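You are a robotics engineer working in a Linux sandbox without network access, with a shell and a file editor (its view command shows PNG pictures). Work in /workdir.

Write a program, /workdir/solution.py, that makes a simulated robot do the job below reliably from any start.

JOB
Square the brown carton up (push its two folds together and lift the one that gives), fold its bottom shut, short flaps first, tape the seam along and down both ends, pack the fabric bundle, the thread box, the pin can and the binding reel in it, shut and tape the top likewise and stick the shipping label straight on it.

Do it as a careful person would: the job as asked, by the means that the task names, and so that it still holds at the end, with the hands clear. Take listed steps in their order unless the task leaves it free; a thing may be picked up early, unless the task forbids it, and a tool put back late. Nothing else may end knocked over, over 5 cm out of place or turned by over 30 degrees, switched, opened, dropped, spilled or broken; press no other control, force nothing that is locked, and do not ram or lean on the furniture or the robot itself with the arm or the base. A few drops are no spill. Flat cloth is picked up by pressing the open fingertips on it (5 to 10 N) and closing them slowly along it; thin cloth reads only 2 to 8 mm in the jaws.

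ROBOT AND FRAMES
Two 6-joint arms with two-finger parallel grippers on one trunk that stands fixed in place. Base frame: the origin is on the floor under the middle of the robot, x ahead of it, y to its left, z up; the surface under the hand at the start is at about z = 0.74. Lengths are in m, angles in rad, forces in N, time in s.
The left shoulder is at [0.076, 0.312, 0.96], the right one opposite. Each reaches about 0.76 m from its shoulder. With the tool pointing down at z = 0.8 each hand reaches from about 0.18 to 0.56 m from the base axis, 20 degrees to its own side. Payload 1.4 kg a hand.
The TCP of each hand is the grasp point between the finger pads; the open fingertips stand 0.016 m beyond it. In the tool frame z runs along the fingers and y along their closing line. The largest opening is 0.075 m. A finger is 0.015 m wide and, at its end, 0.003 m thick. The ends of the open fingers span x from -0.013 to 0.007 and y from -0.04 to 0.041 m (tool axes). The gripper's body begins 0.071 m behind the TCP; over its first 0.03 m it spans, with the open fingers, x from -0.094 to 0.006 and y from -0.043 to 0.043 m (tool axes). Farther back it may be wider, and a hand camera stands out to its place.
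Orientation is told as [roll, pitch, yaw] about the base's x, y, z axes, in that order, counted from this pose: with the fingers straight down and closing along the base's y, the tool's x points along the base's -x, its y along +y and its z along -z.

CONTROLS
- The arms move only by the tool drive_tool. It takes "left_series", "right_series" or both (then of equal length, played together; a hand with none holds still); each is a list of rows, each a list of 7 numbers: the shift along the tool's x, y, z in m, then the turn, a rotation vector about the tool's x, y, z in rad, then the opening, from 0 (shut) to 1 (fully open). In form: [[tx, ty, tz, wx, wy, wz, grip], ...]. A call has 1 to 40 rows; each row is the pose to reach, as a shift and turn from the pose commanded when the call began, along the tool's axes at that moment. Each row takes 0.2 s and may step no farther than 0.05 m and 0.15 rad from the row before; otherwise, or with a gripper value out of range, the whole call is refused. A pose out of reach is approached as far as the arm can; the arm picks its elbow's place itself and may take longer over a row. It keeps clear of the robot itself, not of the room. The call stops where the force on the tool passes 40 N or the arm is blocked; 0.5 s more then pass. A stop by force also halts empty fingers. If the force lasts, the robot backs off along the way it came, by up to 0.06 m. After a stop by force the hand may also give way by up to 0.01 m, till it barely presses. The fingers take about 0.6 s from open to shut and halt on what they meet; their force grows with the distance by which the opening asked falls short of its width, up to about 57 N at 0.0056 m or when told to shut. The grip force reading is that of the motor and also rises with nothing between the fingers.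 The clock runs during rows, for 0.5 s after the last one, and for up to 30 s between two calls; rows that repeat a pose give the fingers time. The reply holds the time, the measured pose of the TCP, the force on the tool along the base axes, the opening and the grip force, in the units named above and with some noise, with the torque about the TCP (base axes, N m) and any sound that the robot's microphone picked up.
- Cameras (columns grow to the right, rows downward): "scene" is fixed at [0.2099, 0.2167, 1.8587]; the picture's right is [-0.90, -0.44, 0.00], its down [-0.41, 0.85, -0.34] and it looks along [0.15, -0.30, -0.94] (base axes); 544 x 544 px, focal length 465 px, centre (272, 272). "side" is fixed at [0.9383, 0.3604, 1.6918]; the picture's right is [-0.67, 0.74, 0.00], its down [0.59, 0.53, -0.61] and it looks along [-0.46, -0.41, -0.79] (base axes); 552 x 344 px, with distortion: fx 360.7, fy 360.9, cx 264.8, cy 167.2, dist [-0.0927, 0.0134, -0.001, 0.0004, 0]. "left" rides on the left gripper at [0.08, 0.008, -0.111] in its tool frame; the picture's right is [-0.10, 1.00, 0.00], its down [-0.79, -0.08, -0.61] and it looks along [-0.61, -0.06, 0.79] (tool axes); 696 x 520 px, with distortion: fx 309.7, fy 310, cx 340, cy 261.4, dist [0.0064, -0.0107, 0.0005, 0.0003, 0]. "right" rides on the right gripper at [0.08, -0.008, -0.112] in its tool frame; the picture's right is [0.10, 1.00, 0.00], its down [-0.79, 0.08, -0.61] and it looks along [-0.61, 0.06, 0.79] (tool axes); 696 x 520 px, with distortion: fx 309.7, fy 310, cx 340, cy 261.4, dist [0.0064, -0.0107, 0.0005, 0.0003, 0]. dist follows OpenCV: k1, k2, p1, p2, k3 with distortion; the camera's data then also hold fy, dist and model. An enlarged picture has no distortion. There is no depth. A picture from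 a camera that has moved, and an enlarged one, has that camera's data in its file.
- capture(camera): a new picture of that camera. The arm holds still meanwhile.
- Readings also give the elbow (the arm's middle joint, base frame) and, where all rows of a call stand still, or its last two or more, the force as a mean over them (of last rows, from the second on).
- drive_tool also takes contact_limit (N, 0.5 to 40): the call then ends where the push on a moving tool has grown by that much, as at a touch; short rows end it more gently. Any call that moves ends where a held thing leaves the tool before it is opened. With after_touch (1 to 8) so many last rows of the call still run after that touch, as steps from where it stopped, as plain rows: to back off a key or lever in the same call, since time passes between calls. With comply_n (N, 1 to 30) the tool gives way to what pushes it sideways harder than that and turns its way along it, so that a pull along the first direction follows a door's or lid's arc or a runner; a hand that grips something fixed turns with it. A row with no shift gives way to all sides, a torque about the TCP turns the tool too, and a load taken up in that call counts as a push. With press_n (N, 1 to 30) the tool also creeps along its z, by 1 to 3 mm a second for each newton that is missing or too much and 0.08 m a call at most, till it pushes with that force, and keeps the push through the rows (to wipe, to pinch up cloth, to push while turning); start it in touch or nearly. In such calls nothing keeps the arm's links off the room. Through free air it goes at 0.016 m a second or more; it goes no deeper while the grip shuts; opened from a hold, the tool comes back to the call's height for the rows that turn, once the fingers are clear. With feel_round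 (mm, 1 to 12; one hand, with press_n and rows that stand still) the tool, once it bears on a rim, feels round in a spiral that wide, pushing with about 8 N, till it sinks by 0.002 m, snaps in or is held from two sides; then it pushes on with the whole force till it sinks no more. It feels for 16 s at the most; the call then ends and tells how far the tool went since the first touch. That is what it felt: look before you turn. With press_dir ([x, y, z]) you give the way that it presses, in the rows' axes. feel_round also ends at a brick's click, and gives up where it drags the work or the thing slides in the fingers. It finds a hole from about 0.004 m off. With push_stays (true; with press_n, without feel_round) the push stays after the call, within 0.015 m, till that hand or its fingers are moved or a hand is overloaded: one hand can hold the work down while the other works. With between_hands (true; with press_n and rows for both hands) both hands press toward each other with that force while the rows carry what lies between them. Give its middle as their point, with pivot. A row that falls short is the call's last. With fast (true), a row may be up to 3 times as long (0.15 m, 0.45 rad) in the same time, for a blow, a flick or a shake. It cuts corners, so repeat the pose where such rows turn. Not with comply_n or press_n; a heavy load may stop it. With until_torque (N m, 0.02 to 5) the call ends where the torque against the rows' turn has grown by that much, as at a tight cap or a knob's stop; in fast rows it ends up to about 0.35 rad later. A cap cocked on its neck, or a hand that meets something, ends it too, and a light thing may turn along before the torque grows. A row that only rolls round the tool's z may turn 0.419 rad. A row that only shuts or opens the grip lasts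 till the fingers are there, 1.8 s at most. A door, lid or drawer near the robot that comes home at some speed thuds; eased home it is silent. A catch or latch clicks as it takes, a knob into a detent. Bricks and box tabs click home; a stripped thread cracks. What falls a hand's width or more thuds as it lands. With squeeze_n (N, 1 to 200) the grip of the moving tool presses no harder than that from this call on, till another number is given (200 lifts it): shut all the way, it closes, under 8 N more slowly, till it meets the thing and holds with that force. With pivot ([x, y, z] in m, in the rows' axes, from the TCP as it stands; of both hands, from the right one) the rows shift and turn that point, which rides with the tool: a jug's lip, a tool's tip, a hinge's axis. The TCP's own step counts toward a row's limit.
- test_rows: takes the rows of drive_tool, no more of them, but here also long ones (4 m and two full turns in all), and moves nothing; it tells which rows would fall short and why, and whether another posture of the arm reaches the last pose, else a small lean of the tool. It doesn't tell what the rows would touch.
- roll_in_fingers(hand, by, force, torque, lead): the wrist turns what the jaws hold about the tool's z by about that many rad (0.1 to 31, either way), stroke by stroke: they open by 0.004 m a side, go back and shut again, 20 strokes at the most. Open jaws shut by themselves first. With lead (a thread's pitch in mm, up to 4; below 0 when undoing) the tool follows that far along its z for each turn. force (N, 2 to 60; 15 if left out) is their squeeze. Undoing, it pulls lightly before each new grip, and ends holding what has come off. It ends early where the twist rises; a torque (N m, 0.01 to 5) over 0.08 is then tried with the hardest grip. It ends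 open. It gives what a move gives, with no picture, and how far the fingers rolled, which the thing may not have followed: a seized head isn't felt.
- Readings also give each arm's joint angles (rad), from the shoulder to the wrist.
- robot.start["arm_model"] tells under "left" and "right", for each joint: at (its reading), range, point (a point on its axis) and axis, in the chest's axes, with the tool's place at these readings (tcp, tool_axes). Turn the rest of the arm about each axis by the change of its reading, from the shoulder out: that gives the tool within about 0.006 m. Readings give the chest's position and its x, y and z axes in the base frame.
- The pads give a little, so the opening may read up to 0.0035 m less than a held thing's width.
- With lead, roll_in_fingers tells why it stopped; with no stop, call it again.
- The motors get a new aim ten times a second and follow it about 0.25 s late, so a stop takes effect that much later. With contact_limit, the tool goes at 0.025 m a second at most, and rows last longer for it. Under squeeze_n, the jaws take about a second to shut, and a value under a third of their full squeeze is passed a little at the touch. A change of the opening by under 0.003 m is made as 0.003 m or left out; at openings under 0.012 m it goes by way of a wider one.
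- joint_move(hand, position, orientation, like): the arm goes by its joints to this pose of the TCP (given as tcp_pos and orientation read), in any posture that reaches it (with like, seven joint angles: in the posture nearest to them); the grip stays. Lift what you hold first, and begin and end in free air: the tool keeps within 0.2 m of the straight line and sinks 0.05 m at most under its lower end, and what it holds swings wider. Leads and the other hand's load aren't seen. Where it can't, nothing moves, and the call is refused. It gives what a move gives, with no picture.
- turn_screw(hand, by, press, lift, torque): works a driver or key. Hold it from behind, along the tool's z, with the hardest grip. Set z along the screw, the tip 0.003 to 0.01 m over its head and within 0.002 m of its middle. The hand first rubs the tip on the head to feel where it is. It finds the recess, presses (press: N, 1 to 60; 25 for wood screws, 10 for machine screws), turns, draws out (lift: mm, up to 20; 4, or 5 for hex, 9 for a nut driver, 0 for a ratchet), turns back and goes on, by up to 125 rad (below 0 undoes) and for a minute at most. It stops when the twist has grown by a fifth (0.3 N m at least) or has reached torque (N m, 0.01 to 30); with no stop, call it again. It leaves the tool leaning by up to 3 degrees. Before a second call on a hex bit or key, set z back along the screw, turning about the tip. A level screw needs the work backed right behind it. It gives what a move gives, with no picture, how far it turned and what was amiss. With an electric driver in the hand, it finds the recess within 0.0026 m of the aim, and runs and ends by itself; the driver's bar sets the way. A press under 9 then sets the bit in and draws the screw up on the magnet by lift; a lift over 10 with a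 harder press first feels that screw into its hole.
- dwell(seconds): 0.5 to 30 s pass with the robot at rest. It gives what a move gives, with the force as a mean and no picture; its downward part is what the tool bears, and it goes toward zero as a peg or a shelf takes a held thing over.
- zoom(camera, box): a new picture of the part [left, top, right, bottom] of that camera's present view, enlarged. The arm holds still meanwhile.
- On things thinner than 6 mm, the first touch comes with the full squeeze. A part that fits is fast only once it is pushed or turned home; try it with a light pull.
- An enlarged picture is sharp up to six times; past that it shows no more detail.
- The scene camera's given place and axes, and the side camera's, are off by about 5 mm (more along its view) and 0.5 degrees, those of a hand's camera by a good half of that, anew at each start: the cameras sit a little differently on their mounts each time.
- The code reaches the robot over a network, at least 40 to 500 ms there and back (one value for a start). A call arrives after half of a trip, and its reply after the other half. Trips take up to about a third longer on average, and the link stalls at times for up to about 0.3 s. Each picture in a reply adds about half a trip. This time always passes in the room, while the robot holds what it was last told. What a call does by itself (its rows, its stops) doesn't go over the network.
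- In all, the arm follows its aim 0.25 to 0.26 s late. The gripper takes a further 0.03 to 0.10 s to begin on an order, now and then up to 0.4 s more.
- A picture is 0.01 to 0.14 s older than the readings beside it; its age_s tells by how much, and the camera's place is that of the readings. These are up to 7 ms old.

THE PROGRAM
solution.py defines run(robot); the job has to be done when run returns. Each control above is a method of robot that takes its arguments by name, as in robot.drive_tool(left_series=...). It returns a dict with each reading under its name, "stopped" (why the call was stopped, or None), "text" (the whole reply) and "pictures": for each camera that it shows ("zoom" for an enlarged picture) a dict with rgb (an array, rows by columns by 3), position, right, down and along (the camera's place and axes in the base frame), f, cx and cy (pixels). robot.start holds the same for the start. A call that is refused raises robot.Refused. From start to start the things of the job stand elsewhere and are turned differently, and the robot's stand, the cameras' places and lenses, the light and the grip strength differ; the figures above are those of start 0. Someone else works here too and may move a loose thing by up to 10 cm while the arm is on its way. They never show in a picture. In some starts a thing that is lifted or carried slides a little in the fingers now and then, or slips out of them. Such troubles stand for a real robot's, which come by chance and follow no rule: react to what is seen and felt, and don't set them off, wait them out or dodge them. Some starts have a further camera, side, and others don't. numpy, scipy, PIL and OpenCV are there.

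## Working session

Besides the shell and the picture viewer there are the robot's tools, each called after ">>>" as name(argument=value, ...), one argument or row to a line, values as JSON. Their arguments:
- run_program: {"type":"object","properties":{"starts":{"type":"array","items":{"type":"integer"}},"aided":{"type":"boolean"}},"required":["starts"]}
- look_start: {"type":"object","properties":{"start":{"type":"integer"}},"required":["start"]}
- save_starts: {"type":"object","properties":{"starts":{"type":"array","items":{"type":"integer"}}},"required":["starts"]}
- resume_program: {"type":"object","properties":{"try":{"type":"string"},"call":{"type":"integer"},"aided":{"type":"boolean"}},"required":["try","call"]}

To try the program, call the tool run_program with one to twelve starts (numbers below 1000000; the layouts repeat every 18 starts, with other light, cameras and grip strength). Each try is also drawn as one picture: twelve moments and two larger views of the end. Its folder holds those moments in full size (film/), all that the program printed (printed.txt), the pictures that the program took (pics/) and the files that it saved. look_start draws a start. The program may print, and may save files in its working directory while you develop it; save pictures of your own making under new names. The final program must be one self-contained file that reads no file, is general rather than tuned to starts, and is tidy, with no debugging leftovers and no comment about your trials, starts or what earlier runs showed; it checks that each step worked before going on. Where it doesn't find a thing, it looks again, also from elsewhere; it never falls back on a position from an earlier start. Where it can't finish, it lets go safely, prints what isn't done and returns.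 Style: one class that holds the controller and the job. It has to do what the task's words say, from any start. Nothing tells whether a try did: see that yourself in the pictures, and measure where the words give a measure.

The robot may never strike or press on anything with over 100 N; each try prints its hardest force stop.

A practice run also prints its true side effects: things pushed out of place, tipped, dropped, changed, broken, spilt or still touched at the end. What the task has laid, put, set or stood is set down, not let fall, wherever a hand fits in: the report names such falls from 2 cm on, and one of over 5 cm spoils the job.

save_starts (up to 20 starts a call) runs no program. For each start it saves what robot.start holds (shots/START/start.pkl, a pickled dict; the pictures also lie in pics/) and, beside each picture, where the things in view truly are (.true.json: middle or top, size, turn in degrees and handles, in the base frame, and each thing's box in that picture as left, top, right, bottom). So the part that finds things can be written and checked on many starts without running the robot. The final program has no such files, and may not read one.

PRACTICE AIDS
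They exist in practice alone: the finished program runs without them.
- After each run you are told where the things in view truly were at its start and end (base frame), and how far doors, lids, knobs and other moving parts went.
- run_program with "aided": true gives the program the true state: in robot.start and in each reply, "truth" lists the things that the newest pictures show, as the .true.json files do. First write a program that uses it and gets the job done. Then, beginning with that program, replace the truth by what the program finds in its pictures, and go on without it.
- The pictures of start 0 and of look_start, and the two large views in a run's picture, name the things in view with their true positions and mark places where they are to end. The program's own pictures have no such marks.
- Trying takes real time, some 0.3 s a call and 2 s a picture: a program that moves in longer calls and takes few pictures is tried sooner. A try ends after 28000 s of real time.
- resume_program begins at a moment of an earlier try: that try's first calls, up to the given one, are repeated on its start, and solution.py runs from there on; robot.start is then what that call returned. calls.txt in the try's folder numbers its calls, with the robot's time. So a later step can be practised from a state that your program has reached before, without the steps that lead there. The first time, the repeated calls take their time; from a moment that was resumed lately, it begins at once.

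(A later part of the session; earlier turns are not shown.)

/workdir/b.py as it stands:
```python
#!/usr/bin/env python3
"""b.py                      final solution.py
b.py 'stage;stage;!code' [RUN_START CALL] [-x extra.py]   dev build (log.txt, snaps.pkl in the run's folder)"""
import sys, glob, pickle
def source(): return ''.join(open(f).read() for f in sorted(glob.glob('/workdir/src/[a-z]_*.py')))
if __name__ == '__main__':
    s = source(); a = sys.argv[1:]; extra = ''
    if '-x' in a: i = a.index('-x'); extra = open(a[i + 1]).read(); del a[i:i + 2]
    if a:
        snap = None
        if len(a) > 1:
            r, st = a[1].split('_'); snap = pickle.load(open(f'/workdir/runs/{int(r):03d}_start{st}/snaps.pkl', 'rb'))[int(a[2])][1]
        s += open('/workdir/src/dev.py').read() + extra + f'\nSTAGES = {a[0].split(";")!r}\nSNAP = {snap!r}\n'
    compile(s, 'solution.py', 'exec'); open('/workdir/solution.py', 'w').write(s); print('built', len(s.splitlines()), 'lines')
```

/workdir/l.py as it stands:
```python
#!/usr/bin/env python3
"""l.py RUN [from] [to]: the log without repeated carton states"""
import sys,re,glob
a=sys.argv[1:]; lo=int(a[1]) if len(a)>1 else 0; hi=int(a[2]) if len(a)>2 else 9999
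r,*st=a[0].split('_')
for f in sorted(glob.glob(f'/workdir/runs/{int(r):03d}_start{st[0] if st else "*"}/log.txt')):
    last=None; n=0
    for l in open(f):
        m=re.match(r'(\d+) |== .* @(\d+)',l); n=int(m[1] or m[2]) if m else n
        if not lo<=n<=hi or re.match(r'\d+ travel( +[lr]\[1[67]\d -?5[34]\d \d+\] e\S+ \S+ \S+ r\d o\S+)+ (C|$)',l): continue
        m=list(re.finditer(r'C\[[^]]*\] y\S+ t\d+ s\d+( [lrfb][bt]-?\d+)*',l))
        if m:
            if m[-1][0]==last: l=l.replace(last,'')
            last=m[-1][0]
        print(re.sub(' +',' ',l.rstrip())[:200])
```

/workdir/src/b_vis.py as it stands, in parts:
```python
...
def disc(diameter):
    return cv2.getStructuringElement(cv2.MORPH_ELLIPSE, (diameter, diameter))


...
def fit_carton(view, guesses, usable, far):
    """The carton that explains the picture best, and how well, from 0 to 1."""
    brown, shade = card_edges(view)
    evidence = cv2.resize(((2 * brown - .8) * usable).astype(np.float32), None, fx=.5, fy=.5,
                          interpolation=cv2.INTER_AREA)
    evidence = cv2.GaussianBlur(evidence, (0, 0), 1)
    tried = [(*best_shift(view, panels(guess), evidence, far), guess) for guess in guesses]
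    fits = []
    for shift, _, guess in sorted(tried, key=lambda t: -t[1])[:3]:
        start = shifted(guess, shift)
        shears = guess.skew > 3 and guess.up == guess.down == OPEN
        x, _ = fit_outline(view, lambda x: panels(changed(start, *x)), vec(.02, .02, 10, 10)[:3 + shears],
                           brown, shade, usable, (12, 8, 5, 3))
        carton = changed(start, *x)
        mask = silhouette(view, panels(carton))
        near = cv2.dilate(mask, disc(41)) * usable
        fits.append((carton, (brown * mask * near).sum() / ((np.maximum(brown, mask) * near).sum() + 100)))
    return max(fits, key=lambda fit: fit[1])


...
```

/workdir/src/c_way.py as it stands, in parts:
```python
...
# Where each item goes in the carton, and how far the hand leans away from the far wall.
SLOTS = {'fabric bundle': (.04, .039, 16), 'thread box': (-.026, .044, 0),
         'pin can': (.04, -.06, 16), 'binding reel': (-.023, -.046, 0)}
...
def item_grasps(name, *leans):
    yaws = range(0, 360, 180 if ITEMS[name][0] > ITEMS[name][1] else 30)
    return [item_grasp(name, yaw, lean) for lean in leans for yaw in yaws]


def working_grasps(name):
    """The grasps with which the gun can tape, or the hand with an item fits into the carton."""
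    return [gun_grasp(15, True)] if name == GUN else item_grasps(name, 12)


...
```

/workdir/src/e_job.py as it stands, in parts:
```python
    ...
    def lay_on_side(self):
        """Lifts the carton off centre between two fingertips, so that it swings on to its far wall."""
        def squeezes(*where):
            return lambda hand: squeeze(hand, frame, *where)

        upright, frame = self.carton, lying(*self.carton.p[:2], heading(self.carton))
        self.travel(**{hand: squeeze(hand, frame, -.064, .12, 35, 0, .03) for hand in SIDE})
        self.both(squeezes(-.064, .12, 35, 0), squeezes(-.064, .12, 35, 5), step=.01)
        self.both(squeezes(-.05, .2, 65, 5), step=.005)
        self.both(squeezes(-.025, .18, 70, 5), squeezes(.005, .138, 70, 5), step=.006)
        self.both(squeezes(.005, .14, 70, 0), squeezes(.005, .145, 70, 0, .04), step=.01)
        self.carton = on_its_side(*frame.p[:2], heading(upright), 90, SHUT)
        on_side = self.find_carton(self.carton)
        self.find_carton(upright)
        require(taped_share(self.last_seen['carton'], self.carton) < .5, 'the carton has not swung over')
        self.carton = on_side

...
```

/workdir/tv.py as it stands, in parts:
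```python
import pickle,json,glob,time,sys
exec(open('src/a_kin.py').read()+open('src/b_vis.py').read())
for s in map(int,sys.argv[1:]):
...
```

```bash
cd /workdir && ./l.py 70 200
```

```text
200 drag l[506 60 940] e[1 2 -1] r1 o0.5 r[405 -98 940] e[0 0 -1] r0 o0.0 C[458 -27 862] y2 t90 s89 lb90 rb90 fb90 bb90
202 SEEN C[456 -23 862] y2.9 s90.0 up(90, 90, 90, 90) fit 0.89 true 0s
== !taped_share(self.last_seen['carton'],self.carton) @202
202 taped 1.00
== lay_on_side @202
203 travel l[387 113 859] e[2 1 -1] r0 o0.5 r[398 -164 859] e[-1 0 -1] r1 o0.0
204 lay_on_side l[387 80 860] e[0 -2 0] r1 o0.2 r[393 -132 858] e[-4 2 -2] r1 o0.0 C[459 -29 862] y3 t90 s89 lb90 rb90 fb90 bb90
205 lay_on_side l[400 80 939] e[-1 -2 -1] r0 o0.2 r[411 -130 940] e[-1 3 0] r1 o0.0 C[406 -30 874] y1 t173 s89 lb90 rb90 fb90 bb90
206 lay_on_side l[461 81 893] e[6 -4 15] r3 o0.3 r[470 -128 887] e[4 2 9] r2 o0.0 C[458 -29 830] y1 t164 s89 lb90 rb90 fb90 bb90
207 lay_on_side l[453 125 883] e[0 -1 -2] r0 o0.5 r[468 -170 886] e[0 1 1] r0 o0.0 C[415 -29 822] y2 t180 s89 lb90 rb90 fb90 bb90
209 SEEN C[413 -24 822] y2.7 s90.0 up(0, 0, 0, 0) fit 0.87 true 0s
210 SEEN C[375 -25 862] y3.1 s90.0 up(90, 90, 90, 90) fit 0.87 true 0s
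210 taped 0.00
== stand_on_bottom @210
211 travel l[284 7 910] e[-2 2 -4] r0 o52.0
212 stand_up l[329 -41 900] e[-1 -2 3] r1 o52.0
213 grip l[335 -47 920] e[5 -8 23] r5 o2.7 C[416 -31 822] y3 t179 s89 lb90 rb90 fb90 bb90 ft-16
214 stand_up l[538 -33 873] e[3 -2 3] r1 o2.6 C[473 -20 765] y-1 t84 s89 lb90 rb90 fb90 bb90 ft4
215 grip l[535 -31 867] e[1 0 -4] r1 o37.6 C[476 -20 764] y1 t90 s89 lb90 rb90 fb90 bb90 ft5
216 stand_up l[534 15 906] e[-1 1 -7] r1 o37.6 C[456 -13 785] y1 t90 s89 lb90 rb90 fb90 bb90 ft5
218 SEEN C[453 -8 785] y2.1 s90.0 up(0, 0, 0, 0) fit 0.81 true 0s
== pack('fabric bundle') @218
219 SEEN fabric bundle [258 420] y108 true [265 421 756] y-73.0 t0
220 travel l[257 419 807] e[-1 0 0] r0 o75.0
221 like 0.86 [-4 0 0]
222 pick l[252 417 757] e[-2 -1 0] r0 o75.0
223 grip l[251 416 755] e[-3 -3 -2] r1 o52.9
224 pick l[255 420 807] e[1 1 0] r0 o52.9
225 travel l[451 34 949] e[0 0 -1] r1 o52.9
226 pack l[489 37 773] e[-2 1 0] r0 o52.9
227 grip l[489 37 773] e[-2 1 1] r1 o60.9
228 pack l[452 35 947] e[1 1 -4] r0 o60.9
230 SEEN C[453 -8 785] y2.3 s90.0 up(0, 0, 0, 0) fit 0.72 true 0s
== pack('thread box') @230
231 SEEN thread box [389 450] y71 true [398 448 755] y-110.0 t0
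232 travel l[388 448 804] e[-1 0 0] r0 o73.8
233 like 0.86 [-2 4 0]
234 pick l[386 452 754] e[-1 0 0] r0 o73.8
235 grip l[384 451 751] e[-3 -1 -3] r0 o45.4
236 pick l[386 451 800] e[-1 -1 -4] r0 o45.4
237 travel l[453 37 938] e[2 -3 -2] r0 o45.4
238 pack l[430 33 769] e[5 -6 8] r2 o45.4
239 grip l[430 32 769] e[4 -7 8] r2 o54.4
240 pack l[449 39 937] e[-3 -1 -2] r1 o54.4 C[456 -12 785] y1 t90 s89 lb90 rb90 fb90 bb90 ft5
243 SEEN C[452 -9 785] y2.6 s90.0 up(0, 0, 0, 0) fit 0.63 true 0s
243 SEEN C[452 -9 785] y2.6 s90.0 up(0, 0, 0, 0) fit 0.63 true 0s
== pack('pin can') @243
244 SEEN pin can [429 -290] y90 true [427 -296 753] y-135.0 t0
245 travel r[428 -290 800] e[-1 1 0] r0 o75.0
246 like 0.58 [-6 -4 0]
247 pick r[421 -296 749] e[-2 -1 -1] r0 o75.0
248 grip r[420 -297 748] e[-3 -1 -2] r0 o50.3
249 pick r[421 -297 798] e[-2 -1 -2] r0 o50.3
250 travel r[454 -71 942] e[-1 0 -2] r0 o50.3
251 pack r[494 -69 765] e[-1 1 -1] r0 o50.3
252 grip r[493 -70 763] e[-2 0 -2] r0 o60.4
253 pack r[454 -70 945] e[-1 2 2] r1 o60.4 C[458 -12 785] y1 t90 s89 lb90 rb90 fb90 bb90 ft5
FAILED RuntimeError('the carton does not look as it should')
== failed @256
```

```bash
cd /workdir && export OMP_NUM_THREADS=1 && python3 - <<'E'
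s=open('src/e_job.py').read()
s=s.replace("squeezes(-.05, .2, 65, 5), step=.005)","squeezes(-.045, .2, 62, 5), step=.005)")
s=s.replace("squeezes(-.025, .18, 70, 5), squeezes(.005, .138, 70, 5)","squeezes(0, .168, 65, 5), squeezes(.003, .142, 65, 5)")
s=s.replace("squeezes(.005, .14, 70, 0), squeezes(.005, .145, 70, 0, .04)","squeezes(.003, .143, 65, 0), squeezes(.003, .145, 65, 0, .04)")
open('src/e_job.py','w').write(s)
s=open('src/b_vis.py').read()
s=s.replace("near = cv2.dilate(mask, disc(41)) * usable","near = cv2.morphologyEx(mask, cv2.MORPH_GRADIENT, disc(41)) * usable")
open('src/b_vis.py','w').write(s)
s=open('src/c_way.py').read()
s=s.replace("item_grasps(name, 12)","item_grasps(name, 16)").replace("'thread box': (-.026, .044, 0)","'thread box': (-.024, .041, 0)")
open('src/c_way.py','w').write(s)
E
python3 b.py "find_carton(self.carton);pack('binding reel');fold_short_flaps;fold_far_flap;fold_near_flap;tape" 70_1 256
```

```text
built 1694 lines
```

>>> resume_program(
  try="070_start1",
  call=256,
  aided=true,
)

```text
start 1: the program ran to its end; ended at 595 s after 6 calls; force stops 0; side effects: none; picture: runs/071_start1/film.png
truly, at the start (base frame, m): brown carton middle [0.429, 0.179, 0.742], turned -57.0 degrees; fabric bundle middle [0.265, 0.421, 0.756], turned -73.0 degrees; brown carton inside top [0.397, 0.158, 0.821], turned -57.0 degrees; thread box middle [0.398, 0.448, 0.755], turned -110.0 degrees; pin can middle [0.427, -0.296, 0.753], turned -135.0 degrees; binding reel middle [0.397, -0.185, 0.757], turned 115.0 degrees; shipping label middle [0.538, 0.452, 0.815], turned -113.0 degrees; brown carton left wall middle [0.416, 0.199, 0.748], turned to 2.0 degrees (shut 90.0, open 0.0); brown carton left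 bottom flap middle [0.349, 0.156, 0.748], turned to 0.0 degrees (shut 90.0, open 0.0); brown carton front bottom flap middle [0.359, 0.134, 0.742], turned to 0.0 degrees (shut 90.0, open 0.0); brown carton back bottom flap middle [0.443, 0.003, 0.751], turned to 0.0 degrees (shut 90.0, open 0.0); brown carton left top flap middle [0.483, 0.242, 0.748], turned to 0.0 degrees (shut 90.0, open 0.0); brown carton right bottom flap middle [0.459, -0.015, 0.744], turned to -0.0 degrees (shut 90.0, open 0.0); brown carton front top flap middle [0.499, 0.224, 0.742], turned to 0.0 degrees (shut 90.0, open 0.0); brown carton back wall middle [0.513, 0.048, 0.751], turned to 178.0 degrees (shut 90.0, open 0.0); label feeder middle [0.561, 0.441, 0.777], turned -113.0 degrees
truly, at the end (base frame, m): brown carton middle [0.537, -0.01, 0.785], turned -89.0 degrees; fabric bundle middle [0.497, 0.028, 0.764], turned 93.0 degrees; brown carton inside top [0.458, -0.01, 0.748], turned -89.0 degrees; thread box middle [0.435, 0.03, 0.762], turned 91.0 degrees; pin can middle [0.499, -0.07, 0.76], turned -133.0 degrees; binding reel middle [0.4, -0.382, 0.757], turned 115.0 degrees; shipping label middle [0.538, 0.452, 0.815], turned -113.0 degrees; red tape gun middle [0.531, -0.39, 0.769], turned 48.0 degrees; brown carton right top flap middle [0.459, -0.116, 0.865], turned to -1.4 degrees (shut 90.0, open 0.0); brown carton right wall middle [0.458, -0.116, 0.785], turned to 88.6 degrees (shut 90.0, open 0.0); brown carton right bottom flap middle [0.457, -0.076, 0.746], turned to 89.9 degrees (shut 90.0, open 0.0); brown carton back wall middle [0.378, -0.015, 0.785], turned to 91.4 degrees (shut 90.0, open 0.0); brown carton back top flap middle [0.378, -0.015, 0.869], turned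 to 0.3 degrees (shut 90.0, open 0.0); brown carton back bottom flap middle [0.417, -0.014, 0.742], turned to 90.2 degrees (shut 90.0, open 0.0); brown carton front bottom flap middle [0.498, -0.01, 0.742], turned to 90.2 degrees (shut 90.0, open 0.0); brown carton front top flap middle [0.534, -0.01, 0.869], turned to 5.0 degrees (shut 90.0, open 0.0)
truly, parts that move: brown carton left wall turns from 90 (shut) to 0 (open) degrees: 2 at the start, 2 to 88.7 on the way, 88.6 at the end; brown carton left bottom flap turns from 90 (shut) to 0 (open) degrees: 0 at the start, 0 to 90 on the way, 89.9 at the end; brown carton front bottom flap turns from 90 (shut) to 0 (open) degrees: 0 at the start, 0 to 90.3 on the way, 90.2 at the end; brown carton back bottom flap turns from 90 (shut) to 0 (open) degrees: 0 at the start, 0 to 90.3 on the way, 90.2 at the end; brown carton left top flap turns from 90 (shut) to 0 (open) degrees: 0 at the start, -1.4 to 0 on the way, -1.4 at the end; brown carton right bottom flap turns from 90 (shut) to 0 (open) degrees: -0 at the start, -0 to 90 on the way, 89.9 at the end; brown carton front top flap turns from 90 (shut) to 0 (open) degrees: 0 at the start, 0 to 5 on the way, 5 at the end; brown carton back wall turns from 90 (shut) to 0 (open) degrees: 178 at the start, 91.3 to 178 on the way, 91.4 at the end
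FAILED RuntimeError('the binding reel has moved')
```

```bash
cd /workdir && sed -i "s/        m=list(re.finditer/        l=l.replace(' lb90 rb90 fb90 bb90',' sb90')\n        m=list(re.finditer/; s/\[lrfb\]\[bt\]/[lrfbs][bt]/" l.py; ./l.py 71
```

```text
== find_carton(self.carton) @257
259 SEEN C[454 -8 785] y2.0 s90.0 up(0, 0, 0, 0) fit 0.64 true C[458 -12 785] y1 t90 s89 sb90 ft5 0s
259 SEEN C[454 -8 785] y2.0 s90.0 up(0, 0, 0, 0) fit 0.64 true 0s
== pack('binding reel') @259
260 SEEN binding reel [402 -376] y0 true [400 -382 757] y115.0 t0
261 travel r[400 -377 805] e[-2 1 -3] r0 o75.0
262 like 0.50 [-8 -6 0]
FAILED RuntimeError('the binding reel has moved')
== failed @262
```

```bash
cd /workdir && wc -l src/*.py
```

```text
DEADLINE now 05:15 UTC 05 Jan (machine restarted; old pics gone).
Runs 046/047 (e22.py, lib1 Gun class): tape pays out ('heard: rip' in reply text) when roller is pressed on end wall with 5.5 N (not with 2.8 N), on top with ~3 N down. Pay-out tension tiny (<1 N). Roller soft: .17 N/mm, z and m coupled; roller touches wall at u=.110, top at z=+.018 (read).
Run 048 (e22.py): tape from wall (6 N) over the edge to u=.017 holds both flaps at 90 after left lifts. 048_start5@121 (log 48 last) = half taped, left lifted.
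Run 049: tape is laid only where roller presses >=~3 N (short gaps get filled); 'heard: snap' when roller is ~.12 from last stuck point. Last wall needs left brace on far flap: only has clearance at psi -40..-45 (tip u=0,m=.055, z=-Z+.35rad-.4tang, J6 roll -100). geo.gun_spheres/gun_pose.
PLAN: short flaps+hold at psi -85; far pinch carries to -62; near pinch carries to -42; tape; two-fingertip press rotates to -90; two 90deg two-hand squeeze turns on end walls (tools sweep forward->down).
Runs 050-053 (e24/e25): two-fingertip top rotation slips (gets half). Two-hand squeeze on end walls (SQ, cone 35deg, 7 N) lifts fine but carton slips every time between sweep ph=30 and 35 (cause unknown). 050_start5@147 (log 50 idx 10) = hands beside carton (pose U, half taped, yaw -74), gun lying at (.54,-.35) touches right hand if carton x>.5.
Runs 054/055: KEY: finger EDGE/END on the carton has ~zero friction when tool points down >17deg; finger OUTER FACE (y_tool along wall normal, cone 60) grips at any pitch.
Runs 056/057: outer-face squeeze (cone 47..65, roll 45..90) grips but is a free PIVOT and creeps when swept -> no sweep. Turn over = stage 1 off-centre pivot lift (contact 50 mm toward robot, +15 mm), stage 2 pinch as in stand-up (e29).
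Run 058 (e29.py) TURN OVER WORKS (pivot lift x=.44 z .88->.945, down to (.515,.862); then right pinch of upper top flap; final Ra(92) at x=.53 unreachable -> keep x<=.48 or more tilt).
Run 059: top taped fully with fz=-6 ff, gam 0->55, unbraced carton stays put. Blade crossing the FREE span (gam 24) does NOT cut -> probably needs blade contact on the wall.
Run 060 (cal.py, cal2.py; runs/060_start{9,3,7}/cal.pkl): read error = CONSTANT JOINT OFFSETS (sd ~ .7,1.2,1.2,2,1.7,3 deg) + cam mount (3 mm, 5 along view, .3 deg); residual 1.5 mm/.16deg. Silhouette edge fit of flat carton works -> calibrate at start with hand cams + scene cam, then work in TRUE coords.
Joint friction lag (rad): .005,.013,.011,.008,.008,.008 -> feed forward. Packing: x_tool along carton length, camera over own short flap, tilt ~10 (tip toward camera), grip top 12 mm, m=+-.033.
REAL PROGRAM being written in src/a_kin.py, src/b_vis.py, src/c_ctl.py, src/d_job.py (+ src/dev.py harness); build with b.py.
CTX6: b.py 'stage;stage;!code' [RUN_START CALL] [-x extra.py] = dev build (src/dev.py writes log.txt + snaps.pkl into the run folder; snapshots at each stage start, keyed by call no.); b.py alone = final. dr.py 'stages' [starts] [-v] = dry run (Q=-q quiet; cache /tmp/mapN.pkl).
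Run 061: get_bearings works, ff tracking 1-3 mm. Each arm also has base shift (sd 5.5 mm) + tool shift (~-4,0,-2.5) -> in calibrate, mount pinned by fingertips in image. Own frame may differ from truth by gauge (<=12 mm, 2 deg).
Run 062 (start1): make_room, pad drag, open, erect, square ALL WORK. Wall joint limit 135 -> rest ~85 is the max. Trunk plate top z .855, x<=.16. Roll>15 item grasps infeasible -> pad-drag (pull_clear) items that lie under the label (2,4,12,13,15,16,17) or far (15).
CTX7: long flaps: far creases at yaw -7, near carried at angle 0 to 24, creased, carried at 45 to 51.
Run 063: short+far flaps OK; near pinch needs lean>=74 (finger base jams on far flap); roller sags 10 mm -> climb over edge with feedback, no down force on wall. dev look(self,cam,p,half)=zoom.
Runs 064/065: near crease OK (lean 74, yaw 18). CUT WORKS: on last wall tilt 55->28 with 6 N gives 'snap'. Gun must be gauged in hand (hub_offset); grasp 15 mm too far forward -> 5deg droop -> no tape. l.py RUN [from to] prints log; sn.py snapshot('64_1',n).
Run 066: whole bottom taping, cut, gun put-down, straighten WORK. lay_on_side at 7 N/-.05 only swung 12deg -> now -.064, 5 N, finger sweep. Upright/lying silhouettes alike -> use taped_share.
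Replays can diverge (network stalls random; 067). Hub ring fit is +-0.1 mm.
Run 070: turn over + packing WORK.
  326 src/a_kin.py
  329 src/b_vis.py
  155 src/c_way.py
  380 src/d_ctl.py
   86 src/dev.py
  411 src/e_job.py
    4 src/z_run.py
 1691 total
```

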